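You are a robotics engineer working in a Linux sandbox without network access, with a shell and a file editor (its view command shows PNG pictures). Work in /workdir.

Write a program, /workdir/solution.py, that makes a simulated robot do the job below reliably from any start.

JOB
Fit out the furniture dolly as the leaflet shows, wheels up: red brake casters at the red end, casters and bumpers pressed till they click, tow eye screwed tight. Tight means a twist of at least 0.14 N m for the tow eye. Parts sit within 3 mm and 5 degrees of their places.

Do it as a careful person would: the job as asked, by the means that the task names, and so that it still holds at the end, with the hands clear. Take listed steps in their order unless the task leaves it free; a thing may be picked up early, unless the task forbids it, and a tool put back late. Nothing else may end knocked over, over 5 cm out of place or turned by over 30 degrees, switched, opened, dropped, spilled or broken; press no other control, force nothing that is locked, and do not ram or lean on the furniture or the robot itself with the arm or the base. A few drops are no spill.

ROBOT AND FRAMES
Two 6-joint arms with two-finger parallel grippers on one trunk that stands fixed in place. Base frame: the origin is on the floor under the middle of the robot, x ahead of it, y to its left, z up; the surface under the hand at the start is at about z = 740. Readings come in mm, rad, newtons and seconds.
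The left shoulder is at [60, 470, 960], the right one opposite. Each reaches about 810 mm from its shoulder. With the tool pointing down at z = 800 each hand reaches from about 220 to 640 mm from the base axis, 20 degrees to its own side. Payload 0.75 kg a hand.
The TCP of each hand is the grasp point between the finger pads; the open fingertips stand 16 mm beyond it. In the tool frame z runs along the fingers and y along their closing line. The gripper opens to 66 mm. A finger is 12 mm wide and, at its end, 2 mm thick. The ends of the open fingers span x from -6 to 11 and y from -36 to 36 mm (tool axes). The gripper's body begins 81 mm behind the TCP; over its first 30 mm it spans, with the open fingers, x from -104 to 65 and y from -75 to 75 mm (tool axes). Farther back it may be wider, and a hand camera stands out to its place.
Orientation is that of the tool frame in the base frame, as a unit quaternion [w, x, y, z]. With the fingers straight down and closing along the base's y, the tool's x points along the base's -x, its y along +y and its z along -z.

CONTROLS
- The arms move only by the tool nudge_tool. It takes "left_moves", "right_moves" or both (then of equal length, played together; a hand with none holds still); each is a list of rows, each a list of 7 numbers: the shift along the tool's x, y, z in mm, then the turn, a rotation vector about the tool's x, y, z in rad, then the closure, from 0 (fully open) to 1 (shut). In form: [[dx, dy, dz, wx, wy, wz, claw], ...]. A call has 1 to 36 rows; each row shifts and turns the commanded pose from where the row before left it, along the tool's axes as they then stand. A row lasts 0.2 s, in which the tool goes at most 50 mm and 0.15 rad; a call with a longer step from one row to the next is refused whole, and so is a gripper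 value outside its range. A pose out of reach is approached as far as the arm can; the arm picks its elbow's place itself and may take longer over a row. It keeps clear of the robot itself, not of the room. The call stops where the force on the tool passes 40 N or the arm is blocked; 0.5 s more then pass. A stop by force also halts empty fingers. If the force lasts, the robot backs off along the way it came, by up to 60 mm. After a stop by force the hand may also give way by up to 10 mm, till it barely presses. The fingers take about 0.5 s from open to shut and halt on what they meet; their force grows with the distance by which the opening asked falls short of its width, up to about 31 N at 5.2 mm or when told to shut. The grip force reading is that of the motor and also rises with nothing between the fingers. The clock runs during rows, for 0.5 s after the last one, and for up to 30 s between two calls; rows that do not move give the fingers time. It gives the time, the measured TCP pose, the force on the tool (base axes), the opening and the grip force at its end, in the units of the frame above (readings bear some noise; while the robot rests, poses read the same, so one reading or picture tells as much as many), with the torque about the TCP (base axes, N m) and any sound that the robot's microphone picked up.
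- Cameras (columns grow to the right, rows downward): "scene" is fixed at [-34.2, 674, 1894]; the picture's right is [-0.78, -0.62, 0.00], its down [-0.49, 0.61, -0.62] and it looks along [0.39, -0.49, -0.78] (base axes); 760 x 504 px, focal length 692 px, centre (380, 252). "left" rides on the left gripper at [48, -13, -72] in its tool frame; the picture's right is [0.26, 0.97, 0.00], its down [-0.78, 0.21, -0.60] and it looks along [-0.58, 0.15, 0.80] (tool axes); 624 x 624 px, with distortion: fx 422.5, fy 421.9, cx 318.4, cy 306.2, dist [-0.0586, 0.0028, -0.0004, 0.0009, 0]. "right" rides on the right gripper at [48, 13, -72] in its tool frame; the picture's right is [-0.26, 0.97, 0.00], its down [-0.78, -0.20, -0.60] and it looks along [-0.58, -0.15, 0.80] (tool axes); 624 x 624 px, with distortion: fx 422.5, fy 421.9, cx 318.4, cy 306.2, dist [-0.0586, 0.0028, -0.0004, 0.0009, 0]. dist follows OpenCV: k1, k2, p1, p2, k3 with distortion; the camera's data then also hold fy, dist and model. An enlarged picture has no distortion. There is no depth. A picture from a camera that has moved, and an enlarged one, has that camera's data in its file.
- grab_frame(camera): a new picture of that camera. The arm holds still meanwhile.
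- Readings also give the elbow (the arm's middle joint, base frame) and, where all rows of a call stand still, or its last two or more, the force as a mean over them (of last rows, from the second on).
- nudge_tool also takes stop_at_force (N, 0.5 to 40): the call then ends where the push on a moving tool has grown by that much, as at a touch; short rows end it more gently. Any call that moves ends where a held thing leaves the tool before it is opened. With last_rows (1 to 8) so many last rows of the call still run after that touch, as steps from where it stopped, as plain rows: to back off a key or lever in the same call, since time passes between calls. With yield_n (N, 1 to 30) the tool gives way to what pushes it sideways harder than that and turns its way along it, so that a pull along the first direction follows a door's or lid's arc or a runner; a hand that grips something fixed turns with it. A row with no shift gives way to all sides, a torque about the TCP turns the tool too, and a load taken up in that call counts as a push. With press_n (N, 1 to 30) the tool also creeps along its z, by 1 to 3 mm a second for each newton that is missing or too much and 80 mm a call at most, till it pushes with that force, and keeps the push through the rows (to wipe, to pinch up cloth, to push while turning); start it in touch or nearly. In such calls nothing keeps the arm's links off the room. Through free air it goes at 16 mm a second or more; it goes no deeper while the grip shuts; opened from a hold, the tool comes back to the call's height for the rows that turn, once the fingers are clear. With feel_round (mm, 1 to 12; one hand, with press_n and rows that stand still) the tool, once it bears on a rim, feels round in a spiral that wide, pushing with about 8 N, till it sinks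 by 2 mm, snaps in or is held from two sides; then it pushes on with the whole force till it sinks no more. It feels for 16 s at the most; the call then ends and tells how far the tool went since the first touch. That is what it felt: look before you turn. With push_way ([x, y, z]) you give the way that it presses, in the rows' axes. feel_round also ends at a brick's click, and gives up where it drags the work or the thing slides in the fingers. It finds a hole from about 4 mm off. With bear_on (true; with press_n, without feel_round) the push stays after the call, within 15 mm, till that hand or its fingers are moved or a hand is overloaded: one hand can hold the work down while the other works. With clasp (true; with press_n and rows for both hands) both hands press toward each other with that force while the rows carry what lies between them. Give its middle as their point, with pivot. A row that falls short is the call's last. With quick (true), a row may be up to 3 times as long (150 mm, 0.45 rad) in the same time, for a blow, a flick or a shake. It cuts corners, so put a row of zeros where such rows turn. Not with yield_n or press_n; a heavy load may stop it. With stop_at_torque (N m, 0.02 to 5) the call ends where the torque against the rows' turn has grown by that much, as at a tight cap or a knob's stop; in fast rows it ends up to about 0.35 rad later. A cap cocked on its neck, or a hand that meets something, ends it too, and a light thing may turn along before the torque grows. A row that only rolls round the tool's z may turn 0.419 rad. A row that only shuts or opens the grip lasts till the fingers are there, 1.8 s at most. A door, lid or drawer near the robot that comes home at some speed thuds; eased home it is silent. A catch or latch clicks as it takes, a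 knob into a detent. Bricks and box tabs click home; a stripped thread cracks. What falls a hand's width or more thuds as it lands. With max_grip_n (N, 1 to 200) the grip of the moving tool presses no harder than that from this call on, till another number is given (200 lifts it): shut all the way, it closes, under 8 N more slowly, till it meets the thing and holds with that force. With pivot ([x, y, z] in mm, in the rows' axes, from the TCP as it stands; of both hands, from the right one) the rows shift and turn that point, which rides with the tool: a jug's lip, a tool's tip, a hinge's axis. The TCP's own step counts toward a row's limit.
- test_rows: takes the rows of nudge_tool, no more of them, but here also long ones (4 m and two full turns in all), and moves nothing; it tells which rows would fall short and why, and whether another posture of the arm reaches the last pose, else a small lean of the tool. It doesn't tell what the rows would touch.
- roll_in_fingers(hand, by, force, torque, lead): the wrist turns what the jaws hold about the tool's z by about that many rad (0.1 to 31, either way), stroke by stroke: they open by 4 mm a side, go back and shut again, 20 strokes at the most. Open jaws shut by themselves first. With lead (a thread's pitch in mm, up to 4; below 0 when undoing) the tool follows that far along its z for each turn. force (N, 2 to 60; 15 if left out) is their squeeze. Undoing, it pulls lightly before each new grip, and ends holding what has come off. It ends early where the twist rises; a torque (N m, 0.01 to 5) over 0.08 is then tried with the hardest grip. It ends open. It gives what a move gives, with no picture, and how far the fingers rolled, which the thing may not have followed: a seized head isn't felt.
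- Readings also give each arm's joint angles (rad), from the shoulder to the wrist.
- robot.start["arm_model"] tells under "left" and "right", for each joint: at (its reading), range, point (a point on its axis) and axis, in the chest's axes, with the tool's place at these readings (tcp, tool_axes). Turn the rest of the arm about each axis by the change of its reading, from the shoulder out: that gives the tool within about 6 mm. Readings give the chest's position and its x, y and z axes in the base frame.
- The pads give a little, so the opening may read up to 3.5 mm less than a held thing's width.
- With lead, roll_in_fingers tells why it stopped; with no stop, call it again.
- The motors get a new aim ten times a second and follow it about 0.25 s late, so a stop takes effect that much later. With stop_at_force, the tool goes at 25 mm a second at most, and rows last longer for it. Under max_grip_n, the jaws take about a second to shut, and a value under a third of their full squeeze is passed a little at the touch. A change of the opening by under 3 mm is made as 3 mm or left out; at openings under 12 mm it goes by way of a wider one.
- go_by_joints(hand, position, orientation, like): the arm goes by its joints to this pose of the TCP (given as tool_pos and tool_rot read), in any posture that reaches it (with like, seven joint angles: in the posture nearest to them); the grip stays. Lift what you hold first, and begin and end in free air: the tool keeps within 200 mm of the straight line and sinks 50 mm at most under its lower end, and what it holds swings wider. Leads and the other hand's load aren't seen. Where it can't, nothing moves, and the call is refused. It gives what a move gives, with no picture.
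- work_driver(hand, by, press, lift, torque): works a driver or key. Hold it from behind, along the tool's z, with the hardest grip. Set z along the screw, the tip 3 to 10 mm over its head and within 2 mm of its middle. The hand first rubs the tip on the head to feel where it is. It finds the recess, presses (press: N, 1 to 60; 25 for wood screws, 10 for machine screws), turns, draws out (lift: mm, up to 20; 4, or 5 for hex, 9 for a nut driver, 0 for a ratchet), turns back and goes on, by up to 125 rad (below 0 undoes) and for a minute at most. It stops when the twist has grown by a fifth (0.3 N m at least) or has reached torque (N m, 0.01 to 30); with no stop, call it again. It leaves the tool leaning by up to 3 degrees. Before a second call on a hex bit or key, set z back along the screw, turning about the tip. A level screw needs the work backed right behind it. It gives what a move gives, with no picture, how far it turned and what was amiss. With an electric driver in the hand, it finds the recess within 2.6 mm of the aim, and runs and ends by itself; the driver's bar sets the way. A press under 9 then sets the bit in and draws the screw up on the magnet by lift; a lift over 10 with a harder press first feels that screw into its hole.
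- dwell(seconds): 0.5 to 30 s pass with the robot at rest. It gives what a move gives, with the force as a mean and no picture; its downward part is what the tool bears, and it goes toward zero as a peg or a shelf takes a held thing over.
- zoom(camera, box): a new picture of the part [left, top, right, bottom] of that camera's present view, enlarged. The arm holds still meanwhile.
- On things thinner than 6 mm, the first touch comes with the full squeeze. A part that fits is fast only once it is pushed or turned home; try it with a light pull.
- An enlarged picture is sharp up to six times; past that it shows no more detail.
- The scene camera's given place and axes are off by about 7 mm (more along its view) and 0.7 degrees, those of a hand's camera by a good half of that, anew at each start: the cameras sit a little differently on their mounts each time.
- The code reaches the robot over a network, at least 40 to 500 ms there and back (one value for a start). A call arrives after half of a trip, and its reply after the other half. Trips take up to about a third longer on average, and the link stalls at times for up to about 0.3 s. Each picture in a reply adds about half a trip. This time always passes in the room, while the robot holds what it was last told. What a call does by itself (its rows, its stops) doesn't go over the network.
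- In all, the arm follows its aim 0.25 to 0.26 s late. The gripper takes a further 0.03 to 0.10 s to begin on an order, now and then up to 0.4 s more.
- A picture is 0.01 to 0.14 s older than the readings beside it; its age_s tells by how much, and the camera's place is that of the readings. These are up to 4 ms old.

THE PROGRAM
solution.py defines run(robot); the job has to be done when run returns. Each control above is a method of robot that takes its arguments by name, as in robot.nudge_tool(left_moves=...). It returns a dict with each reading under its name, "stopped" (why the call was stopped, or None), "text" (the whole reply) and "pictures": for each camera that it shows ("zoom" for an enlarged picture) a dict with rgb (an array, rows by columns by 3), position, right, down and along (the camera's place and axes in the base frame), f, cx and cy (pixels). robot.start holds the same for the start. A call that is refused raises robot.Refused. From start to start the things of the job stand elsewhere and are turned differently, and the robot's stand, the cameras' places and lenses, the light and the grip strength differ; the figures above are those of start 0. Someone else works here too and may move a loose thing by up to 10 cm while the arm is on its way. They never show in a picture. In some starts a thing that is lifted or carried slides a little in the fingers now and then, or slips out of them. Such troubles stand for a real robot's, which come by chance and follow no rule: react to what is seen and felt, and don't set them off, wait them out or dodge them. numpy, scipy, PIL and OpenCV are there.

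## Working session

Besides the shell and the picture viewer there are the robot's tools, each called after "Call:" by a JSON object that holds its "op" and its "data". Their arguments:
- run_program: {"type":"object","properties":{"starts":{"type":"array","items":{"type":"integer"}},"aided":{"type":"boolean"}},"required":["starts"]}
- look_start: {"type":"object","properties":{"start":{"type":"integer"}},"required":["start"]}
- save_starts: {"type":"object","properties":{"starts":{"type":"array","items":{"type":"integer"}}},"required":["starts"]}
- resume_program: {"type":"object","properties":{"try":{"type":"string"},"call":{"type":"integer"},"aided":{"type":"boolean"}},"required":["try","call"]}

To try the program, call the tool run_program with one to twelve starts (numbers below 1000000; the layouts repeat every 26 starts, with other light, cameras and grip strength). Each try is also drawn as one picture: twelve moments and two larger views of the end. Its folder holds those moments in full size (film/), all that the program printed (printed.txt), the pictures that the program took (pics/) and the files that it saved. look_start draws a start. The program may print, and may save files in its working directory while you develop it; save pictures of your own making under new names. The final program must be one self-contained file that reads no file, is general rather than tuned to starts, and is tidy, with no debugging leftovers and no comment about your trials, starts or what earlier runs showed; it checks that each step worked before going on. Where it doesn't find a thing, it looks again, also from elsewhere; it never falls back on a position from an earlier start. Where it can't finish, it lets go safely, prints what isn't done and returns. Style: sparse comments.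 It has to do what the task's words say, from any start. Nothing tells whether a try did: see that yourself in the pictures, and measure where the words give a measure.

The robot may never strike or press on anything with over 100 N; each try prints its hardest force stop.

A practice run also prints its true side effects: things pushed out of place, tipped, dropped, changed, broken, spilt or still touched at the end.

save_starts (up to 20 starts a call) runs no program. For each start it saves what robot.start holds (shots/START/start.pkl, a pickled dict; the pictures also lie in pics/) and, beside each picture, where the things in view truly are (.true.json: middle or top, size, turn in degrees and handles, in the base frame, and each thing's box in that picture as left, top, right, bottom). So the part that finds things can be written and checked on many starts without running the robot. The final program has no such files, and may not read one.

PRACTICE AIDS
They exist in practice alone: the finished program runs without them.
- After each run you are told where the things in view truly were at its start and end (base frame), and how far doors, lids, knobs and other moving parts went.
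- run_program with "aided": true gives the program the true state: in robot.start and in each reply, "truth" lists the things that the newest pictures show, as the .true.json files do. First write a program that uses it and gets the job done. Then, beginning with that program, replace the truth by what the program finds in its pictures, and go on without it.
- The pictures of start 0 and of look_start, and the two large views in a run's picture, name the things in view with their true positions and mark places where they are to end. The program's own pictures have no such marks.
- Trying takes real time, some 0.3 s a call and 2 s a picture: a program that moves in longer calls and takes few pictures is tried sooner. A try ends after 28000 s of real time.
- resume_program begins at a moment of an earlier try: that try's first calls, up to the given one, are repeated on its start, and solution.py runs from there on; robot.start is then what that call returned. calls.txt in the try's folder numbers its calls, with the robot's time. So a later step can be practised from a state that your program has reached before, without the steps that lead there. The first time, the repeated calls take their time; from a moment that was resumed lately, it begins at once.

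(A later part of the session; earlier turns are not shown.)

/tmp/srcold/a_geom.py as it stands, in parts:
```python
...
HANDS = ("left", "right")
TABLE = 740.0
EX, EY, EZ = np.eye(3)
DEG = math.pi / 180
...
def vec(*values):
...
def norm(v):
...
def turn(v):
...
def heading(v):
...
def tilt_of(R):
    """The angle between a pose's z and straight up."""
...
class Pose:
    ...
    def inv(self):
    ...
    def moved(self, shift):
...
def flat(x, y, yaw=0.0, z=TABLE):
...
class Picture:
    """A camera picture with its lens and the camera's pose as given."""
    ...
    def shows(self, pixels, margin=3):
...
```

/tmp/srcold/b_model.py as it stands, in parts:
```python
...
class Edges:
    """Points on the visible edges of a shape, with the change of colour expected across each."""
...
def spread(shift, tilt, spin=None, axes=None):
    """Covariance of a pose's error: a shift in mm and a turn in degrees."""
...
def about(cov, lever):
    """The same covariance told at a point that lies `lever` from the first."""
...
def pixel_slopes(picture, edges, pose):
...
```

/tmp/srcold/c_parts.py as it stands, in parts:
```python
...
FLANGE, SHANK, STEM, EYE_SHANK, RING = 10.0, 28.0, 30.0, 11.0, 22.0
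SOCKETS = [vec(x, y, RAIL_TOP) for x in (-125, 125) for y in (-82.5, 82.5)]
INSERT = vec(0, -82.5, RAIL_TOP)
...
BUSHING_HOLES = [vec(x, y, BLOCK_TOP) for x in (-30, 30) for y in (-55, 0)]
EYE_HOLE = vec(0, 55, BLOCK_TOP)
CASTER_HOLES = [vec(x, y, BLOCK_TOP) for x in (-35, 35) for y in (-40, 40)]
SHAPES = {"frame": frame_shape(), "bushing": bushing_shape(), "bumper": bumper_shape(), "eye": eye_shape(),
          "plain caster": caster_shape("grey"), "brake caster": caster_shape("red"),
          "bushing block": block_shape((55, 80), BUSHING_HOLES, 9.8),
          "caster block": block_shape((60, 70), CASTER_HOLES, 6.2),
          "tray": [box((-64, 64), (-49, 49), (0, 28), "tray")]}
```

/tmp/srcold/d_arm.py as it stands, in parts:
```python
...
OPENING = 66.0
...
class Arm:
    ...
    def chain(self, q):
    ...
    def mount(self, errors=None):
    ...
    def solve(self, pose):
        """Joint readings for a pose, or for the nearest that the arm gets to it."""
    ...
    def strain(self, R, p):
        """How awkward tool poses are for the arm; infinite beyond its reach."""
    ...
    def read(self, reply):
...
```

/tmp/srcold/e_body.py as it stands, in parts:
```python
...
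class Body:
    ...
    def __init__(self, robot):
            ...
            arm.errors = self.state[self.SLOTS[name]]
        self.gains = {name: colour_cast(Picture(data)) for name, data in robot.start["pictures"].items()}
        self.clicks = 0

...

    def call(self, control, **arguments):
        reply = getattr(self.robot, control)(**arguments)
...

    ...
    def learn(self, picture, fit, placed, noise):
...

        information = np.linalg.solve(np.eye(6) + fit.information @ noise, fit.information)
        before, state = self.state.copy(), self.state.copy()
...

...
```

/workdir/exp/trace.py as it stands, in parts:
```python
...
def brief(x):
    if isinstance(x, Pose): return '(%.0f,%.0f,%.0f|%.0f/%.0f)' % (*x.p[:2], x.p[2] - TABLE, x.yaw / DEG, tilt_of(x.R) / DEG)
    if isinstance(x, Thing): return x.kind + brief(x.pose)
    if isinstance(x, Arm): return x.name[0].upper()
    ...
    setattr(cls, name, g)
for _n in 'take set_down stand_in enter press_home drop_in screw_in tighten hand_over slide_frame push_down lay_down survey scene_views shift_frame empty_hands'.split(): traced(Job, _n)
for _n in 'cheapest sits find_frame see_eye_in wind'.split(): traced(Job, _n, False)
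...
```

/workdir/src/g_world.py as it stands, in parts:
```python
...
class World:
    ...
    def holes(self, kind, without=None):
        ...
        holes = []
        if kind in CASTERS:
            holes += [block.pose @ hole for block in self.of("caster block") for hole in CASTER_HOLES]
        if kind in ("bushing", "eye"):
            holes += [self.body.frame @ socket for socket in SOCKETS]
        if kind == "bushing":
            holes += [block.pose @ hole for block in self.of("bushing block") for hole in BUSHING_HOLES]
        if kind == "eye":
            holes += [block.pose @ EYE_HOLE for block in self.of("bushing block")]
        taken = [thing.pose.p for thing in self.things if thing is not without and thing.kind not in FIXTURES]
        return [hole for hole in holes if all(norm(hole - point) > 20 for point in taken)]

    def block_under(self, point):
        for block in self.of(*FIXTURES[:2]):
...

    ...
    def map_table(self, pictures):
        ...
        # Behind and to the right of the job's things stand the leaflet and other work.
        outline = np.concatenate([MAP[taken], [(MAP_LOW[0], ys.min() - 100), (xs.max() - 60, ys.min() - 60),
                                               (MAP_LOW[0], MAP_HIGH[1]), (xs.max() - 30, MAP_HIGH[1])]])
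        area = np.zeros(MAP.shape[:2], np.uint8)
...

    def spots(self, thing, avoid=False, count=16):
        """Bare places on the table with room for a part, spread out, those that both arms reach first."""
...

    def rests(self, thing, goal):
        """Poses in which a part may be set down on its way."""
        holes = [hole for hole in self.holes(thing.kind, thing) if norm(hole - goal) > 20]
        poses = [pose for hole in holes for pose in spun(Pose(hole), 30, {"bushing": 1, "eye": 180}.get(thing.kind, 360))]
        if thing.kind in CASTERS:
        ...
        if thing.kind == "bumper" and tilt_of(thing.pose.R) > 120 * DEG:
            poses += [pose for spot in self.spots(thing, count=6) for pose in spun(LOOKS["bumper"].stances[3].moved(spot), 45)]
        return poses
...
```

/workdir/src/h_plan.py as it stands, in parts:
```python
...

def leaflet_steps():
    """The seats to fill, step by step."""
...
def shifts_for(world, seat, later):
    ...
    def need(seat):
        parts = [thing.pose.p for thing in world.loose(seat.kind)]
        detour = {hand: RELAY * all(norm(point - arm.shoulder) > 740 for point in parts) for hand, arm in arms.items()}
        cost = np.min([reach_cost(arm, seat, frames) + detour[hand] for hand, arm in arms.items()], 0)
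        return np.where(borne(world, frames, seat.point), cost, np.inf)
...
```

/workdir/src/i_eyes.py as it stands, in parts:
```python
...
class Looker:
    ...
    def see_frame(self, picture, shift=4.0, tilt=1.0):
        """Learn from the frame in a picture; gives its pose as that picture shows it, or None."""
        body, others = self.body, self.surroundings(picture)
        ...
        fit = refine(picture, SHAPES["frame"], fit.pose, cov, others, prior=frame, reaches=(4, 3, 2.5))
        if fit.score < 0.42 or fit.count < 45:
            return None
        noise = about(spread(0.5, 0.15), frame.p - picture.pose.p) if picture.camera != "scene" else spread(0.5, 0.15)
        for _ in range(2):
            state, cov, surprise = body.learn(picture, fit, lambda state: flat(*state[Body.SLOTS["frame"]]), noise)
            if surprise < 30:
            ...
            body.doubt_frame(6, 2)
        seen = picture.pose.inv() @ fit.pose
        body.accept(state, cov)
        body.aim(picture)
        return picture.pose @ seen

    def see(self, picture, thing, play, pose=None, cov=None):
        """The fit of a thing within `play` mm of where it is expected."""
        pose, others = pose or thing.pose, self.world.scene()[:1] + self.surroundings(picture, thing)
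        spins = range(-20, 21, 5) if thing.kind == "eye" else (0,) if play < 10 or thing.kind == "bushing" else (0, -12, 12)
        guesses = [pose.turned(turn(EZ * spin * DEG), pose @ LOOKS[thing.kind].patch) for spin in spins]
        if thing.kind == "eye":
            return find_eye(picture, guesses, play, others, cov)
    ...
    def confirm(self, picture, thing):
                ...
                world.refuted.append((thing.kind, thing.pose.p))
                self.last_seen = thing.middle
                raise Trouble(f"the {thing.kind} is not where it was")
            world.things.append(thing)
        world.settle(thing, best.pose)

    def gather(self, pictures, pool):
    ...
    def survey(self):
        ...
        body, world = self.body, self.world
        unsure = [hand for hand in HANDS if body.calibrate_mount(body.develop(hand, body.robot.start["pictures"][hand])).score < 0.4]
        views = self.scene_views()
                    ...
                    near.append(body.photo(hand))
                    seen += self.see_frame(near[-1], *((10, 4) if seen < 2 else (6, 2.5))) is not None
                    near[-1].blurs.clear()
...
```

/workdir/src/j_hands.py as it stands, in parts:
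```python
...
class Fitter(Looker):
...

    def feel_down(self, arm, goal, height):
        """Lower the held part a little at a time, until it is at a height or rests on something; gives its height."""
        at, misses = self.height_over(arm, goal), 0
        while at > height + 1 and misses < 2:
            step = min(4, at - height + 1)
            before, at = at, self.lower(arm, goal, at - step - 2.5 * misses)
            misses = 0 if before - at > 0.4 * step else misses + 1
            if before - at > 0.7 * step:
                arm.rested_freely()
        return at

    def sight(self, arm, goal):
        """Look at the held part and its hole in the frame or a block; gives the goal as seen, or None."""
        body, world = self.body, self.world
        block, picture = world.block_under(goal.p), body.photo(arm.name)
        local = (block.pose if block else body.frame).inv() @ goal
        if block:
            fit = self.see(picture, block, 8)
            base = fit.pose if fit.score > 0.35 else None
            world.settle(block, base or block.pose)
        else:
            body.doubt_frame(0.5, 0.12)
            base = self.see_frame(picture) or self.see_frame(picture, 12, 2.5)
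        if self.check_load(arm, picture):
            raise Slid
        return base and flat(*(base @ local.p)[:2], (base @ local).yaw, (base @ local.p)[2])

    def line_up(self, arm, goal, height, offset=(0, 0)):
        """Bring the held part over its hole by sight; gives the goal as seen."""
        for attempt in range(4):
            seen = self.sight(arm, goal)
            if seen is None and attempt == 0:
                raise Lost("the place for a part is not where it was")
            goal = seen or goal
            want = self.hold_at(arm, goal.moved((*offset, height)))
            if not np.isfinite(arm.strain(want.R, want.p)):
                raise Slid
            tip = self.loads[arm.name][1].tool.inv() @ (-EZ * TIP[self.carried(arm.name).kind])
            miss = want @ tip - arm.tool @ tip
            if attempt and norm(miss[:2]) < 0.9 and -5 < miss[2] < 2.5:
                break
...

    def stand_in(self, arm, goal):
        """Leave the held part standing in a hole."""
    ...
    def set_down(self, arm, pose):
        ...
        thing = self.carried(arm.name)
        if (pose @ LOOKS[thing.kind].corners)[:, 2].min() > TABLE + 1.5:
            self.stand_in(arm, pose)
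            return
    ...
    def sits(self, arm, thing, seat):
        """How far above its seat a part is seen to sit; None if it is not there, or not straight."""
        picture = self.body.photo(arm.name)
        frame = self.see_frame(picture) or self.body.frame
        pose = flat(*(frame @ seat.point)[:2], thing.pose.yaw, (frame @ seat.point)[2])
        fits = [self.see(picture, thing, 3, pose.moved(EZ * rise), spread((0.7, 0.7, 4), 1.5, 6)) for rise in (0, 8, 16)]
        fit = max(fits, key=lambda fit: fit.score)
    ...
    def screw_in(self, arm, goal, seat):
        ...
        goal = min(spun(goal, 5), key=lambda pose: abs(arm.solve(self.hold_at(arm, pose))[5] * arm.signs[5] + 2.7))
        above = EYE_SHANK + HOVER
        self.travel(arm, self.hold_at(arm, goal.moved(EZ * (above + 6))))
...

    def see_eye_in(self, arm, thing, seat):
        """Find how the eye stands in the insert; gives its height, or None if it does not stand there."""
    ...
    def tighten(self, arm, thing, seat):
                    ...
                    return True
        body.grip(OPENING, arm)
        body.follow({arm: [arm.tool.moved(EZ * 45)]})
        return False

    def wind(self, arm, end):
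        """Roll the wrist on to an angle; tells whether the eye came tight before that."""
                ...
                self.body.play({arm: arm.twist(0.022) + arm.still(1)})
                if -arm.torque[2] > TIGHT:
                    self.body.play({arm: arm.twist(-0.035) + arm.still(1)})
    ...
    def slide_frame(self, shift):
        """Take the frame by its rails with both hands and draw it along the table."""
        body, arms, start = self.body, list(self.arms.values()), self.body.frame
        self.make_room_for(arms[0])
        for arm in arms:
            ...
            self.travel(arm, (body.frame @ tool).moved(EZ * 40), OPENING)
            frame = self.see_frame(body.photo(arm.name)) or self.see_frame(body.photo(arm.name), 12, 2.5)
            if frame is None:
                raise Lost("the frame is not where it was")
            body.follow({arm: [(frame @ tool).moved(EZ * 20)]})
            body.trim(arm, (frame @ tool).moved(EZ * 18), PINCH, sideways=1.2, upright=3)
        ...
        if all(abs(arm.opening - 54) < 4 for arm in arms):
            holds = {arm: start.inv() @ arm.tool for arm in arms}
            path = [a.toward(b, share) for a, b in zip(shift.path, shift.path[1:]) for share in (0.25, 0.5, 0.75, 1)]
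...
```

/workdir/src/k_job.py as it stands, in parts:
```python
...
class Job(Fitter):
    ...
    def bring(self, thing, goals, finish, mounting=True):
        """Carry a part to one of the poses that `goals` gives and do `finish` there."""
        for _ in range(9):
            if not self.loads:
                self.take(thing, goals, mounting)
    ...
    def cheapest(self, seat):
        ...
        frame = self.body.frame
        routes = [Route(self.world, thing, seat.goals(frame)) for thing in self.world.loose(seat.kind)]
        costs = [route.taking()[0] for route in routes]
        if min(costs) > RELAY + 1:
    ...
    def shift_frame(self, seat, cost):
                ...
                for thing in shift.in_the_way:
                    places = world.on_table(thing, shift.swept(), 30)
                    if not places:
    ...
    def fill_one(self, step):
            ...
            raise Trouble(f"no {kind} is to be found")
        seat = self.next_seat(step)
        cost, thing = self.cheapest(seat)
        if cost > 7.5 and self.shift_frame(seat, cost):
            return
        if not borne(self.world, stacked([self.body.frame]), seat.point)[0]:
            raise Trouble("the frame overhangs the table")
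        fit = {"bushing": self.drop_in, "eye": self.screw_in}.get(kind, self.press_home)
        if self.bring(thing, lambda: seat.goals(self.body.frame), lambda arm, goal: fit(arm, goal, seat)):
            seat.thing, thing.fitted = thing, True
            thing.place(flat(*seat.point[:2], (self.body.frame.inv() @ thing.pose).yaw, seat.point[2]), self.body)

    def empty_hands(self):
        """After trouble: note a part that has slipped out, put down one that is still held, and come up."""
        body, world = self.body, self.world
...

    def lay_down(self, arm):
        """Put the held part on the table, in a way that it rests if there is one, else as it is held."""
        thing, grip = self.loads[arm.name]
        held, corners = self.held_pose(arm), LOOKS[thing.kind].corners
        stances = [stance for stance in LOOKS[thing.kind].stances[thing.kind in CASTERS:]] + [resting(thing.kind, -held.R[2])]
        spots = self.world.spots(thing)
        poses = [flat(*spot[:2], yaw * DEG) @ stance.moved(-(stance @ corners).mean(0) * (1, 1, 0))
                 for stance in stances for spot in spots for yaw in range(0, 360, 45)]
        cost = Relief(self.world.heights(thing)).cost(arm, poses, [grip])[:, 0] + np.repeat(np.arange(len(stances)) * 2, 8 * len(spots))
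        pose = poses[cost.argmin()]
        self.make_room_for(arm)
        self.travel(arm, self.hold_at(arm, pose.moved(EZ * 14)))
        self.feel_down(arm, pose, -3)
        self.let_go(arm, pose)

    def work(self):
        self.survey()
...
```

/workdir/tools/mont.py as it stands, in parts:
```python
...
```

```bash
cd /workdir; python3 - <<'E'
exec(open('tools/rp.py').read())
L=getlog('014_start3')
for n in range(334,345):
    c,k,d=L[n]
    if 'right_tool_pos' in d: print(n,c,list(k), d['right_tool_pos'],d['right_elbow'],d['right_contact_force'],d.get('stopped'))
    else: print(n,c,[(t['name'],t['centre'],t['size']) for t in d.get('truth',[]) if t['centre'][1]<-380])
job=job_at('014_start3',300); w=job.world
H=w.heights()-TABLE
img=np.clip(H*1.3,0,255).astype(np.uint8); img=np.dstack([img,img,img]); img[...,1]=np.maximum(img[...,1],w.clear*60)
cv2.imwrite('/tmp/b.png',cv2.resize(img[::-1,::-1],None,fx=1.6,fy=1.6))
for t in w.things: print(t.kind,t.pose.p.round())
E
python3 tools/mont.py 2 1 /tmp/b.png shots/3/pics/000_scene.png
```

```text
334 nudge_tool ['right_moves'] [440.9, -279.9, 903.7] [196.1, -402.9, 1226.2] [1.4, 1.3, 3.2] None
335 grab_frame []
336 nudge_tool ['right_moves'] [587.4, -299.4, 903.0] [304.2, -392.1, 1127.0] [-18.2, -5.2, -2.7] None
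337 grab_frame []
338 nudge_tool ['right_moves'] [290.4, -441.6, 911.3] [28.1, -473.0, 1264.0] [8.4, 0.9, -2.1] None
339 grab_frame [('worn brake', [380.0, -425.0, 756.0], [54.0, 54.0, 32.0]), ('tension knob', [380.0, -520.0, 752.0], [44.0, 44.0, 24.0]), ('top hub', [380.0, -610.0, 756.0], [54.0, 54.0, 32.0]), ('film dispenser stand', [508.0, -474.0, 817.0], [136.0, 136.0, 153.0])]
340 nudge_tool ['right_moves'] [438.0, -441.5, 901.4] [175.9, -462.0, 1243.0] [-0.5, 1.6, 2.6] None
341 grab_frame [('worn brake', [380.0, -425.0, 756.0], [54.0, 54.0, 32.0]), ('film dispenser stand', [508.0, -474.0, 817.0], [136.0, 136.0, 153.0]), ('tension knob', [380.0, -520.0, 752.0], [44.0, 44.0, 24.0])]
342 nudge_tool ['right_moves'] [492.6, -441.2, 905.0] [220.0, -460.1, 1220.0] [6.8, -0.3, 6.5] stopped in row 7 (right hand): the force on the tool passed its limit at 40 N (the readings are from after the stop); the commanded pose is now the measured one
343 nudge_tool ['left_moves', 'right_moves'] [492.6, -441.2, 905.0] [220.0, -460.3, 1221.1] [6.7, 0.7, 5.8] None
344 nudge_tool ['left_moves', 'right_moves'] [492.5, -441.1, 905.0] [220.0, -460.3, 1221.1] [5.6, 0.7, 4.8] None
tray [ 544. -339.  740.]
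bushing block [543. 382. 739.]
caster block [ 539. -183.  740.]
brake caster [ 580. -151.  774.]
brake caster [ 576. -219.  773.]
bumper [570. -25. 762.]
bushing [334. 104. 769.]
bumper [532. 277. 762.]
bushing [631. 442. 768.]
bushing [411. 351. 769.]
bushing [331. 296. 769.]
plain caster [ 494. -213.  776.]
plain caster [ 498. -144.  776.]
```

View /tmp/a.png

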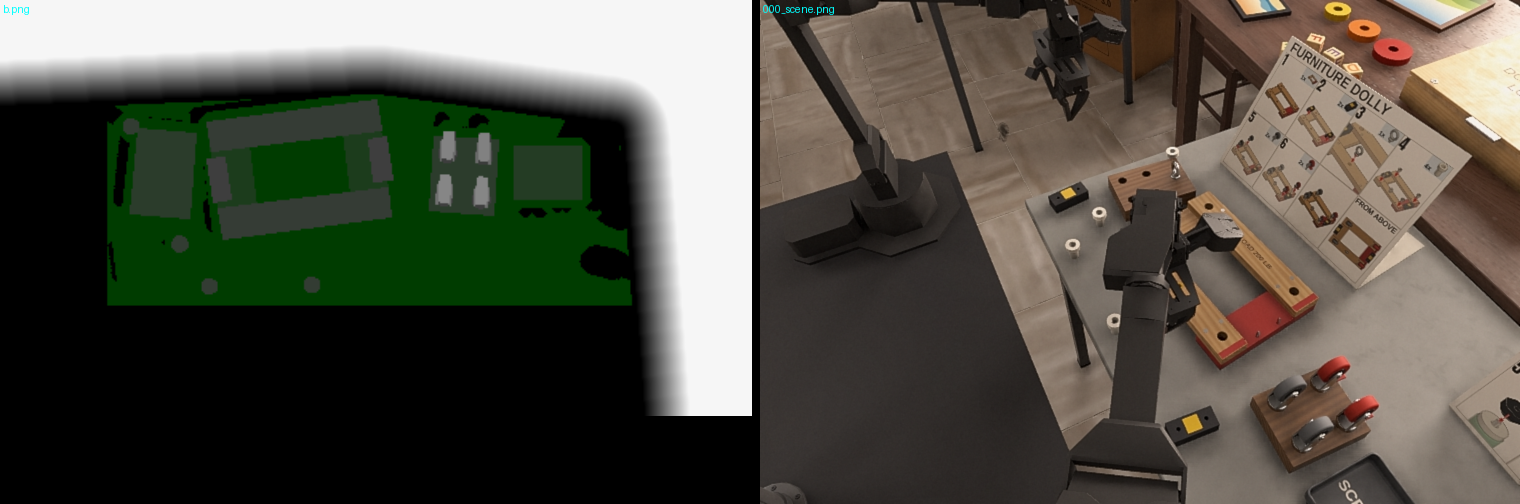

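```bash
cd /workdir; python3 - <<'E'
exec(open('tools/rp.py').read())
import copy
for run,n in (('014_start12',34),('014_start9',110),('014_start9',37),('014_start3',54)):
    job=job_at(run,n); pic=pic_at(job,run,n); fr=job.body.frame
    seat=min((fr@vec(s*152,0,22) for s in(1,-1)),key=lambda p:norm(p-pic.pose.p))
    for off in ((0,0,0),(0,0,30),(0,0,50),(0,0,80),(-45,0,20),(45,0,20),(0,40,30),(0,-40,30)):
        d=fr.R@off; p=copy.copy(pic); p.pose=pic.pose.moved(d)
        B=[(SHAPES['bumper'],Pose(seat+EZ*23+d,fr.R))]
        e=Edges(p,SHAPES['frame'],fr,B,4.0); here,sl=pixel_slopes(p,e,fr); w=e.weight*p.shows(here)
        info=sl.T@(sl*w[:,None])/1.5**2
        post=about(np.linalg.inv(info+np.linalg.inv(about(spread(4,.5),fr.p-p.pose.p))),seat-fr.p)
        print(run,n,off,int(w.sum()),np.sqrt(np.diag(fr.R.T@post[:3,:3]@fr.R)).round(2).tolist())
E
grep -h "stand" shots/*/pics/000_scene.true.json | head -0; python3 - <<'E'
import json
for s in range(13):
    T={}
    for c in('scene','left','right'):
        for t in json.load(open(f'/workdir/shots/{s}/pics/000_{c}.true.json'))['things']: T[t['name']+str(t['centre'])]=t
    print(s,[(t['name'],t['centre'],t['size'],t['yaw']) for t in T.values() if 'stand' in t['name'] or 'tray' in t['name'] or 'frame' in t['name']])
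E
```

```text
014_start12 34 (0, 0, 0) 105 [0.08, 0.94, 0.34]
014_start12 34 (0, 0, 30) 126 [0.1, 0.75, 0.44]
014_start12 34 (0, 0, 50) 134 [0.1, 0.66, 0.55]
014_start12 34 (0, 0, 80) 189 [0.1, 0.5, 0.66]
014_start12 34 (-45, 0, 20) 120 [0.09, 0.44, 0.39]
014_start12 34 (45, 0, 20) 106 [0.13, 0.13, 0.21]
014_start12 34 (0, 40, 30) 160 [0.14, 0.39, 0.49]
014_start12 34 (0, -40, 30) 159 [0.11, 0.15, 0.26]
014_start9 110 (0, 0, 0) 124 [0.1, 1.09, 0.31]
014_start9 110 (0, 0, 30) 187 [0.11, 0.55, 0.38]
014_start9 110 (0, 0, 50) 239 [0.17, 0.49, 0.44]
014_start9 110 (0, 0, 80) 186 [0.28, 0.56, 0.62]
014_start9 110 (-45, 0, 20) 153 [0.19, 0.54, 0.28]
014_start9 110 (45, 0, 20) 313 [0.12, 0.32, 0.29]
014_start9 110 (0, 40, 30) 196 [0.09, 0.3, 0.31]
014_start9 110 (0, -40, 30) 232 [0.23, 0.32, 0.32]
014_start9 37 (0, 0, 0) 122 [0.55, 0.74, 0.62]
014_start9 37 (0, 0, 30) 77 [0.82, 1.17, 1.28]
014_start9 37 (0, 0, 50) 86 [0.75, 1.15, 1.47]
014_start9 37 (0, 0, 80) 91 [0.68, 1.0, 1.61]
014_start9 37 (-45, 0, 20) 73 [0.46, 1.01, 0.73]
014_start9 37 (45, 0, 20) 97 [0.09, 0.6, 0.28]
014_start9 37 (0, 40, 30) 116 [0.52, 0.28, 0.77]
014_start9 37 (0, -40, 30) 73 [0.79, 0.93, 1.47]
014_start3 54 (0, 0, 0) 142 [0.09, 1.02, 0.28]
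014_start3 54 (0, 0, 30) 251 [0.09, 0.43, 0.3]
014_start3 54 (0, 0, 50) 263 [0.16, 0.49, 0.42]
014_start3 54 (0, 0, 80) 233 [0.26, 0.48, 0.56]
014_start3 54 (-45, 0, 20) 163 [0.11, 0.46, 0.18]
014_start3 54 (45, 0, 20) 350 [0.12, 0.35, 0.29]
014_start3 54 (0, 40, 30) 262 [0.22, 0.33, 0.32]
014_start3 54 (0, -40, 30) 265 [0.09, 0.3, 0.27]
0 [('dolly frame', [535.0, 15.0, 760.0], [320.0, 220.0, 41.0], -1.0)]
1 [('dolly frame', [481.0, 1.0, 760.0], [320.0, 220.0, 41.0], 10.0)]
2 [('dolly frame', [422.0, 86.0, 760.0], [320.0, 220.0, 41.0], -177.0)]
3 [('dolly frame', [550.0, 127.0, 760.0], [320.0, 220.0, 41.0], -83.0)]
4 [('dolly frame', [555.0, 27.0, 760.0], [320.0, 220.0, 41.0], 86.0)]
5 [('dolly frame', [510.0, -75.0, 760.0], [320.0, 220.0, 41.0], -90.0)]
6 [('dolly frame', [505.0, 60.0, 760.0], [320.0, 220.0, 41.0], -1.0)]
7 [('dolly frame', [530.0, 39.0, 760.0], [320.0, 220.0, 41.0], 179.0)]
8 [('dolly frame', [456.0, 91.0, 760.0], [320.0, 220.0, 41.0], -91.0), ('film dispenser stand', [455.0, -525.0, 817.0], [136.0, 136.0, 153.0], -90.0)]
9 [('dolly frame', [542.0, 29.0, 760.0], [320.0, 220.0, 41.0], -11.0)]
10 [('dolly frame', [534.0, -16.0, 760.0], [320.0, 220.0, 41.0], 96.0)]
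11 [('dolly frame', [440.0, 101.0, 760.0], [320.0, 220.0, 41.0], -89.0)]
12 [('dolly frame', [458.0, 9.0, 760.0], [320.0, 220.0, 41.0], -89.0)]
```

```bash
cd /workdir
cat tools/ed.py; python3 - <<'E'
exec(open('tools/ed.py').read())
# --- body
sub('e_body.py','''    def call(self, control, **arguments):''','''    def doubt_arm(self, arm, shift):
        """The readings are off by a little more or less in each posture."""
        slot = np.arange(len(self.state))[self.SLOTS[arm.name]][6:9]
        self.cov[slot, slot] += shift ** 2

    def call(self, control, **arguments):''')
sub('e_body.py','''information = np.linalg.solve(np.eye(6) + fit.information @ noise, fit.information)''','''information = np.linalg.solve(4 * np.eye(6) + fit.information @ noise, fit.information)''')
# --- world
sub('g_world.py','''        if kind in CASTERS:
            holes += [block.pose @ hole for block in self.of("caster block") for hole in CASTER_HOLES]
        if kind in ("bushing", "eye"):
            holes += [self.body.frame @ socket for socket in SOCKETS]
        if kind == "bushing":
            holes += [block.pose @ hole for block in self.of("bushing block") for hole in BUSHING_HOLES]
        if kind == "eye":
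            holes += [block.pose @ EYE_HOLE for block in self.of("bushing block")]
''','''        if kind in (*CASTERS, "eye"):
            holes += [block.pose @ hole for block in self.of("caster block") for hole in CASTER_HOLES]
        if kind == "bushing":
            holes += [self.body.frame @ socket for socket in SOCKETS]
            holes += [block.pose @ hole for block in self.of("bushing block") for hole in BUSHING_HOLES]
        if kind == "eye":
            holes += [self.body.frame @ INSERT] + [block.pose @ EYE_HOLE for block in self.of("bushing block")]
''')
sub('g_world.py','''[(MAP_LOW[0], ys.min() - 100), (xs.max() - 60, ys.min() - 60),
                                               (MAP_LOW[0], MAP_HIGH[1]), (xs.max() - 30, MAP_HIGH[1])]''','''[(MAP_LOW[0], ys.min() - 30), (MAP_LOW[0], MAP_HIGH[1]), (xs.max() - 30, MAP_HIGH[1])]''')
between('g_world.py','    def spots(self','    def rests(self','''    def on_table(self, thing, stances=None, avoid=False, count=16, arms=None):
        """Poses of a part at bare places on the table, spread out, those that the arms reach best first."""
        if stances is None:
            stances = [LOOKS[thing.kind].stances[(1 if thing.pose.R[2, 1] < 0 else 2) if thing.kind in CASTERS else 0]]
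        turned = []
        for stance in stances:
            corners = stance @ LOOKS[thing.kind].corners
            period = LOOKS[thing.kind].period / DEG if abs(stance.R[2, 2]) > 0.99 else 360
            turned += [flat(0, 0, yaw * DEG, 0) @ stance.moved(-(corners.min(0) + corners.max(0)) / 2 * (1, 1, 0)) for yaw in np.arange(0, period, 30)]
        outlines = np.array([pose @ part_points(thing.kind) for pose in turned])
        room = room_from(~self.clear | (heights_of(self.scene(thing)) > TABLE) | avoid)
        points = MAP_POINTS[::3, ::3][room[::3, ::3] > 30]
        far = np.max([np.linalg.norm(points - arm.shoulder, axis=1) for arm in arms or self.body.arms.values()], 0)
        spots, poses = [], []
        for point in points[np.argsort(np.maximum(far, 480) - 2 * np.minimum(room[cells_of(points)], 65))]:
            if len(spots) < count and all(norm(point - spot) > 30 + 4 * len(spots) for spot in spots):
                fitting = np.flatnonzero(room[cells_of(outlines + point)].min(1) > 16)
                spots += [point] * bool(len(fitting))
                poses += [turned[k].moved(point) for k in fitting]
        return poses

''')
sub('g_world.py','''        holes = [hole for hole in self.holes(thing.kind, thing) if norm(hole - goal) > 20]
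''','''        holes = [hole for hole in self.holes(thing.kind, thing) if min(norm(hole - goal), norm(hole - self.body.frame @ INSERT)) > 20]
''')
sub('g_world.py','''            poses += [pose for spot in self.spots(thing, count=6) for pose in spun(LOOKS["bumper"].stances[3].moved(spot), 45)]''','''            poses += self.on_table(thing, LOOKS["bumper"].stances[3:], count=5)''')
# --- plan
sub('h_plan.py','''        detour = {hand: RELAY * all(norm(point - arm.shoulder) > 740 for point in parts) for hand, arm in arms.items()}
''','''        price, reach = (TOO_HARD, 640) if seat.kind == "eye" else (RELAY, 740)
        detour = {hand: price * all(norm(point - arm.shoulder) > reach for point in parts) for hand, arm in arms.items()}
''')
sub('h_plan.py','''def leaflet_steps():''','''class Hole:
    """A pose for a part in the frame or a block, which goes along with what is learnt of them."""

    def __init__(self, world, pose):
        self.body, self.block = world.body, world.block_under(pose.p)
        self.local = self.carrier.inv() @ pose

    @property
    def carrier(self):
        return flat(*self.block.pose.p[:2], self.block.pose.yaw, self.block.pose.p[2]) if self.block else self.body.frame

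    @property
    def pose(self):
        return self.carrier @ self.local


def leaflet_steps():''')
# --- eyes
sub('i_eyes.py','''        """Learn from the frame in a picture; gives its pose as that picture shows it, or None."""''','''        """Learn from the frame in a picture; tells whether it is seen."""''')
sub('i_eyes.py','''        if fit.score < 0.42 or fit.count < 45:
            return None''','''        if fit.score < 0.42 or fit.count < 45:
            return False''')
sub('i_eyes.py','''        seen = picture.pose.inv() @ fit.pose
        body.accept(state, cov)
        body.aim(picture)
        return picture.pose @ seen
''','''        body.accept(state, cov)
        body.aim(picture)
        return True

    def check_frame(self, picture, doubt=1.0):
        """The same from close by, where the hand's place beside the frame is what counts."""
        self.body.doubt_arm(self.arms[picture.camera], doubt)
        self.body.doubt_frame(doubt / 2, doubt / 5)
        return self.see_frame(picture) or self.see_frame(picture, 12, 2.5)
''')
sub('i_eyes.py','''seen += self.see_frame(near[-1], *((10, 4) if seen < 2 else (6, 2.5))) is not None''','''seen += self.see_frame(near[-1], *((10, 4) if seen < 2 else (6, 2.5)))''')
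# --- hands
between('j_hands.py','    def feel_down(self','    def stand_in(self','''    def feel_down(self, arm, goal, height):
        """Lower the held part a little at a time, until it is at a height or rests on something; gives its height."""
        at, stalls = self.height_over(arm, goal), 0
        while at > height + 1 and stalls < (2 if arm.force[2] > 7 else 4):
            step = min(4, at - height + 1)
            before, at = at, self.lower(arm, goal, at - step - 2.5 * stalls)
            stalls = 0 if before - at > 0.4 * step else stalls + 1
            if before - at > 0.7 * step:
                arm.rested_freely()
        return at

    def sight(self, arm, hole, doubt=0.3):
        """Look at the held part and its hole; tells whether the frame or block with the hole is seen."""
        picture = self.body.photo(arm.name)
        if hole.block:
            fit = self.see(picture, hole.block, 8)
            seen = fit.score > 0.35
            self.world.settle(hole.block, fit.pose if seen else hole.block.pose)
        else:
            seen = self.check_frame(picture, doubt)
        if self.check_load(arm, picture):
            raise Slid
        return seen

    def approach(self, arm, hole, height):
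        """Stop on the way to a hole where the held part hides the least of what tells its place, and look."""
        thing, grip = self.loads[arm.name]
        picture, relief = self.body.photo(arm.name), Relief(self.world.heights(thing))
        shape, base = SHAPES[hole.block.kind if hole.block else "frame"], hole.carrier

        def blur(pose):
            tool = self.hold_at(arm, pose)
            points = pose @ part_points(thing.kind)
            if (points[:, 2] < relief.levels[1][2][0][cells_of(points)]).any():
                return np.inf
            picture.pose = tool @ arm.mount()
            edges = Edges(picture, shape, base, [(SHAPES[thing.kind], pose)])
            pixels, slopes = pixel_slopes(picture, edges, base)
            information = slopes.T @ (slopes * (edges.weight * picture.shows(pixels))[:, None])
            cov = np.linalg.inv(information + np.linalg.inv(about(spread(4, 0.5), base.p - picture.pose.p)))
            return math.sqrt(np.trace(about(cov, hole.pose.p - base.p)[:2, :2])) + 0.1 * relief.cost(arm, [pose], [grip], 0)[0, 0]

        places = [hole.pose.moved((x, y, height + 28)) for x, y in itertools.product((0, -35, 35), repeat=2)]
        self.travel(arm, self.hold_at(arm, min(places, key=blur)))
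        if not self.sight(arm, hole, 1.5):
            raise Lost("the place for a part is not where it was")
        self.body.follow({arm: [self.hold_at(arm, hole.pose.moved(EZ * rise)) for rise in (height + 22, height + 2)]})

    def line_up(self, arm, hole, height, offset):
        """Bring the held part over its hole by sight."""
        for attempt in range(3):
            self.sight(arm, hole)
            want = self.hold_at(arm, hole.pose.moved((*offset, height)))
            if not np.isfinite(arm.strain(want.R, want.p)):
                raise Slid
            tip = self.loads[arm.name][1].tool.inv() @ (-EZ * TIP[self.carried(arm.name).kind])
            miss = want @ tip - arm.tool @ tip
            if norm(miss) > 5:
                self.body.follow({arm: [want]})
            if self.body.trim(arm, want, tip, sideways=0.6, upright=2, tries=6) and norm(miss) < 5:
                break

    def enter(self, arm, goal):
        """Start the held part into its hole; gives the goal as it is felt then."""
        kind, hole = self.carried(arm.name).kind, Hole(self.world, goal)
        entry = ENTRY[kind]
        self.approach(arm, hole, entry + HOVER)
        for offset in DITHER:
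            self.line_up(arm, hole, entry + HOVER, offset)
            goal = hole.pose.moved((*offset, 0))
            height = self.feel_down(arm, goal, entry - 7)
            if entry - 4 < height < entry + 1 and kind != "bushing":
                height = self.lower(arm, goal, height - 3, 8)
            if height < entry - 4:
                return goal.moved((self.held_pose(arm).p - goal.p) * (1, 1, 0))
            self.body.follow({arm: [self.hold_at(arm, goal.moved(EZ * (entry + HOVER + 4)))]})
        raise Trouble(f"the {kind} does not go into its hole")

''')
sub('j_hands.py','''        frame = self.see_frame(picture) or self.body.frame
        pose = flat(*(frame @ seat.point)[:2], thing.pose.yaw, (frame @ seat.point)[2])
''','''        self.check_frame(picture)
        pose = Pose(self.body.frame @ seat.point, turn(EZ * thing.pose.yaw))
''')
between('j_hands.py','        above = EYE_SHANK + HOVER','        for _ in range(2):\n            body.play({arm: arm.rows(arm.rolled(2.75)','''        hole, above = Hole(self.world, goal), EYE_SHANK + HOVER
        self.approach(arm, hole, above)
        for offset in DITHER:
            self.line_up(arm, hole, above, offset)
            self.feel_down(arm, hole.pose.moved((*offset, 0)), EYE_SHANK - 5)
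            self.sight(arm, hole)
            goal = hole.pose
            tip = self.held_pose(arm) @ (-EZ * EYE_SHANK) - goal.p
            if norm(tip[:2]) < 1.7 and tip[2] < -0.8:
                break
            body.follow({arm: [self.hold_at(arm, goal.moved(EZ * (above + 4)))]})
        else:
            raise Trouble("the eye does not go into the insert")
''')
sub('j_hands.py','''        picture = self.body.photo(arm.name)
        self.see_frame(picture)
        axis =''','''        picture = self.body.photo(arm.name)
        if not self.check_frame(picture):
            raise Lost("the frame is not where it was")
        axis =''')
sub('j_hands.py','if -arm.torque[2] > TIGHT:','if arm.torque[2] > TIGHT:')
sub('j_hands.py','''            frame = self.see_frame(body.photo(arm.name)) or self.see_frame(body.photo(arm.name), 12, 2.5)
            if frame is None:
                raise Lost("the frame is not where it was")
''','''            if not self.check_frame(body.photo(arm.name), 1.5):
                raise Lost("the frame is not where it was")
            frame = body.frame
''')
sub('j_hands.py','''        body, arms, start = self.body, list(self.arms.values()), self.body.frame
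''','''        body, arms = self.body, list(self.arms.values())
''')
sub('j_hands.py','holds = {arm: start.inv() @ arm.tool for arm in arms}','holds = {arm: shift.path[0].inv() @ arm.tool for arm in arms}')
# --- job
sub('k_job.py','places = world.on_table(thing, shift.swept(), 30)','places = world.on_table(thing, avoid=shift.swept(), count=30)')
between('k_job.py','    def lay_down(self','    def work(self','''    def lay_down(self, arm):
        """Put the held part back, or on the table in a way that it rests, or else as it is held."""
        thing, grip = self.loads[arm.name]
        stances = LOOKS[thing.kind].stances[thing.kind in CASTERS:] + [resting(thing.kind, -self.held_pose(arm).R[2])]
        relief = Relief(self.world.heights(thing))
        for poses in itertools.chain([[thing.pose]], (self.world.on_table(thing, [stance], arms=[arm]) for stance in stances)):
            cost = relief.cost(arm, poses, [grip.narrowed()])[:, 0] if poses else [np.inf]
            if np.isfinite(min(cost)):
                self.make_room_for(arm)
                with contextlib.suppress(Trouble, Slid):
                    return self.set_down(arm, poses[np.argmin(cost)])
                raise Trouble(f"the {thing.kind} cannot be put down")
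        raise Trouble(f"there is no place for the {thing.kind}")

''')
sub('k_job.py','''        seat = self.next_seat(step)
        cost, thing = self.cheapest(seat)
        if cost > 7.5 and self.shift_frame(seat, cost):
            return
        if not borne(self.world, stacked([self.body.frame]), seat.point)[0]:
            raise Trouble("the frame overhangs the table")
        fit = {"bushing": self.drop_in, "eye": self.screw_in}.get(kind, self.press_home)
        if self.bring(thing, lambda: seat.goals(self.body.frame), lambda arm, goal: fit(arm, goal, seat)):
''','''        seat = self.next_seat(step)
        cost, thing = self.cheapest(seat)
        if cost > 7.5 and not self.loads and self.shift_frame(seat, cost):
            return
        if not borne(self.world, stacked([self.body.frame]), seat.point)[0]:
            raise Trouble("the frame overhangs the table")
        fit = {"bushing": self.drop_in, "eye": self.screw_in}.get(kind, self.press_home)
        if kind == "eye" and not self.loads and norm(thing.pose.p - self.body.frame @ seat.point) < 12:
            done = self.screw_on(thing, seat)
        else:
            done = self.bring(thing, lambda: seat.goals(self.body.frame), lambda arm, goal: fit(arm, goal, seat))
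        if done:
''')
sub('k_job.py','''        routes = [Route(self.world, thing, seat.goals(frame)) for thing in self.world.loose(seat.kind)]
''','''        things = [thing for thing, _ in self.loads.values() if thing.kind == seat.kind] or self.world.loose(seat.kind)
        routes = [Route(self.world, thing, seat.goals(frame)) for thing in things]
''')
sub('k_job.py','''        for _ in range(9):
            if not self.loads:''','''        if thing not in map(self.carried, HANDS) and self.loads:
            self.empty_hands()
        for _ in range(9):
            if not self.loads:''')
sub('j_hands.py','''    def see_eye_in(self, arm, thing, seat):''','''    def screw_on(self, thing, seat):
        """Go on with an eye that already stands in the insert."""
        arm = self.nearer_arm(thing.pose.p)
        self.make_room_for(arm)
        self.travel(arm, Pose(thing.pose.p + EZ * 55, downward(heading(thing.pose.p - arm.shoulder))), 58)
        return self.tighten(arm, thing, seat)

    def see_eye_in(self, arm, thing, seat):''')
sub('j_hands.py','''        body.grip(OPENING, arm)
        body.follow({arm: [arm.tool.moved(EZ * 45)]})
        return False

    def wind''','''        self.last_seen = thing.middle
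        self.world.things.remove(thing)
        raise Trouble("the eye does not come tight")

    def wind''')
E
grep -n "spots\|see_frame" src/*.py
```

```text
def sub(name, old, new, count=1):
    p='/workdir/src/'+name; s=open(p).read()
    assert s.count(old)>=1, ('missing', name, old[:60])
    assert count!=1 or s.count(old)==1, ('many', name, old[:60])
    open(p,'w').write(s.replace(old,new))
def between(name, a, b, new):
    p='/workdir/src/'+name; s=open(p).read(); i=s.index(a); j=s.index(b,i+1) if b else len(s)
    open(p,'w').write(s[:i]+new+s[j:])
src/g_world.py:202:        spots, poses = [], []
src/g_world.py:204:            if len(spots) < count and all(norm(point - spot) > 30 + 4 * len(spots) for spot in spots):
src/g_world.py:206:                spots += [point] * bool(len(fitting))
src/i_eyes.py:91:    def see_frame(self, picture, shift=4.0, tilt=1.0):
src/i_eyes.py:118:        return self.see_frame(picture) or self.see_frame(picture, 12, 2.5)
src/i_eyes.py:196:                    self.see_frame(view, 3, 0.3)
src/i_eyes.py:260:                    seen += self.see_frame(near[-1], *((10, 4) if seen < 2 else (6, 2.5)))
src/j_hands.py:378:            self.see_frame(body.photo(arm.name))
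```

```bash
cd /workdir; python3 - <<'E'
exec(open('tools/ed.py').read())
sub('e_body.py','''        self.gains = {name: colour_cast(Picture(data)) for name, data in robot.start["pictures"].items()}
''','''        self.first_pictures = robot.start["pictures"]
        self.gains = {name: colour_cast(Picture(data)) for name, data in self.first_pictures.items()}
''')
sub('i_eyes.py','body.robot.start["pictures"][hand]','body.first_pictures[hand]')
sub('j_hands.py','''        picture, relief = self.body.photo(arm.name), Relief(self.world.heights(thing))
''','''        picture, relief = self.body.develop(arm.name, self.body.first_pictures[arm.name]), Relief(self.world.heights(thing))
''')
sub('j_hands.py','''            if not self.check_frame(body.photo(arm.name), 1.5):
                raise Lost("the frame is not where it was")
''','''            if not self.check_frame(body.photo(arm.name), 1.5) or norm(body.frame.p - shift.path[0].p) > 9:
                raise Lost("the frame is not where it was")
''')
sub('j_hands.py','''        if (pose @ LOOKS[thing.kind].corners)[:, 2].min() > TABLE + 1.5:
            self.stand_in(arm, pose)''','''        if self.world.in_hole(thing, pose):
            self.stand_in(arm, pose)''')
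sub('g_world.py','''    def block_under(self, point):''','''    def in_hole(self, thing, pose):
        return tilt_of(pose.R) < 20 * DEG and any(norm(pose.p - hole) < 7 for hole in self.holes(thing.kind, thing))

    def block_under(self, point):''')
sub('k_job.py','''        for poses in itertools.chain([[thing.pose]], (self.world.on_table(thing, [stance], arms=[arm]) for stance in stances)):
''','''        back = [thing.pose] * bool(not thing.body or self.world.in_hole(thing, thing.pose))
        for poses in itertools.chain([back], (self.world.on_table(thing, [stance], arms=[arm]) for stance in stances)):
''')
E
sed -i "s/'take set_down stand_in enter/'take set_down stand_in approach screw_on enter/" exp/trace.py; sed -i "s/    if isinstance(x, Thing): return/    if isinstance(x, Hole): return brief(x.pose)\n    if isinstance(x, Thing): return/" exp/trace.py
tools/mk.sh; cat tools/p.py; cat tools/t.py
```

```text
exec(open('/tmp/mkworld.py').read())
def lean(g): return int(round(math.atan2(-g.tool.R[2,0],-g.tool.R[2,2])/DEG))
def best(w,seat):
    out=[]
    for t in w.loose(seat.kind):
        r=Route(w,t,seat.goals(w.body.frame)); f=r.first()
        out.append((f[0],t,r))
    if min(o[0] for o in out)>RELAY+1: out=[(r.first()[0],t,r) for _,t,r in out]
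    return min(out,key=lambda o:o[0])
def carry(w,t,goals,mount=True):
    s=''
    for k in range(5):
        c,h,g=Route(w,t,goals,mount).first()
        if not np.isfinite(c): return s+'STUCK'
        s+='%s%d'%(h[0].upper(),lean(g))
        while True:
            c,step,pose,g2=Route(w,t,goals,mount,g).next(h)
            if step!='hand over': break
            h,g=OTHER[h],g2; s+='=%s%d'%(h[0].upper(),lean(g))
        w.settle(t,pose)
        if step=='goal': return s
        s+='>(%d,%d,%d)'%(*pose.p[:2],pose.p[2]-TABLE)
for s in map(int,sys.argv[1:]):
    w=world_of(s); b=w.body; t0=time.time(); steps=leaflet_steps(); print('==',s,b.state[36:]/(1,1,DEG),w.front,w.missing(WANTED))
    for si,step in enumerate(steps):
        line=[]
        for it in range(8):
            seats=[x for x in step if not x.thing]
            if not seats: break
            hard=lambda seat:min(min(reach_cost(a,seat,stacked([b.frame]))[0] for a in b.arms.values()),50)+min(norm(b.frame@seat.point-a.shoulder) for a in b.arms.values())/200
            seat=(min if step[0].kind=='bumper' else max)(seats,key=hard)
            c,t,r=best(w,seat)
            if not borne(w,stacked([b.frame]),seat.point)[0]: c=np.inf
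            if c>(9 if seat.kind not in CASTERS else 16):
                later=[x for st in steps for x in st if not x.thing and x is not seat]; here=b.state[36:].copy(); ok=None
                for n,sh in enumerate(itertools.islice(shifts_for(w,seat,later),10)):
                    gc=sh.find_grips(w)
                    if gc<12:
                        b.state[36:]=(*sh.path[-1].p[:2],sh.path[-1].yaw); c2=best(w,seat)[0]; b.state[36:]=here
                        if c2<min(c-2,25): ok=sh; break
                if ok:
                    for o in sh.in_the_way: line.append('aside %s %s'%(o.kind,carry(w,o,w.on_table(o,sh.swept(),30),False)))
                    b.state[36:]=(*sh.path[-1].p[:2],sh.path[-1].yaw); line.append('[c%.0f SHIFT#%d %s g%.1f]'%(c,n,np.round((b.state[36:]-here)/(1,1,DEG)),gc)); continue
                line.append('[no shift]')
                if not np.isfinite(c): line.append('FAIL %s %s pick %s goal %s'%(t.pose.p,t.pose.R[:,2],[r.relief.cost(a,[t.pose],r.grips).min().round(1) for a in b.arms.values()],[r.direct[h].min().round(1) for h in HANDS])); break
            line.append('%s(%.1f)'%(carry(w,t,seat.goals(b.frame)),c)); seat.thing=t; t.fitted=True
        print('  ',step[0].kind,' '.join(line),flush=True)
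    print('   cpu %.0f'%(time.time()-t0))
exec(open('/workdir/tools/survey.py').read())
KIND={'dolly frame':'frame','caster bushing':'bushing','end bumper':'bumper','tow eye':'eye','scrap tray':'tray'}
_fe=first_edge
EE=[]
def first_edge(t,p):
    r=_fe(t,p); EE.append(int(r[0]) if r else 0); return r
for s in map(int,sys.argv[1:]):
    b,pics,T=survey(s); t0=time.time(); w=World(b); EE.clear()
    w.take_in(w.candidates(pics[:1],FIXTURES),.7); w.take_in(w.candidates(pics[1:4],FIXTURES),.7); pool=w.candidates(pics[1:4],('brake caster','bumper','bushing')); w.take_in(pool,.7); pool+=w.candidates(pics[1:4],('plain caster','eye')); w.take_in(pool,.7); m1=w.missing(WANTED); t1=time.time()
    for p in pics[4:]:
        w.take_in(w.candidates([p],FIXTURES[:2]),.7)
        pool+=w.candidates([p],PARTS); w.take_in(pool,.7)
    m1+=['/']+w.missing(); w.take_in(pool,.52); t2=time.time();  w.map_table(pics)
    bad=[]
    for th in w.things:
        c=th.pose@vec(0,0,{'bumper':13,'bushing':-9,'eye':14.5,'tray':14,'bushing block':17,'caster block':17}.get(th.kind,10))
        if 'caster' in th.kind and 'block' not in th.kind: c=c+th.pose.R[:,0]*(12 if 'brake' in th.kind else 2.5)
        d,t=min([(norm(c-t['centre']),k) for k,t in enumerate(T) if KIND.get(t['name'],t['name'])==th.kind]+[(999,0)]); t=T[t]
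        dy=wrap(th.pose.yaw-t['yaw']*DEG)/DEG if th.kind in CASTERS else 0
        if d>4.5 or abs(dy)>8 or abs(tilt_of(th.pose.R)/DEG-(t.get('tilt') or 0))>6: bad.append('%s d%.0f yaw%.0f tilt%.0f/%s'%(th.kind,d,dy,tilt_of(th.pose.R)/DEG,t.get('tilt')))
    print(s,'%.0f %.0f %.0f'%(t1-t0,t2-t1,time.time()-t2),m1,w.missing(WANTED),'edge',w.front,w.left,bad,'\n   ',[e for e in EE[::2] if e],[e for e in EE[1::2] if e],flush=True)
    pickle.dump(([(t.kind,t.pose.p,t.pose.R) for t in w.things],w.front,w.left,w.clear,w.beyond),open(f'/tmp/world{s}.pkl','wb'))
```

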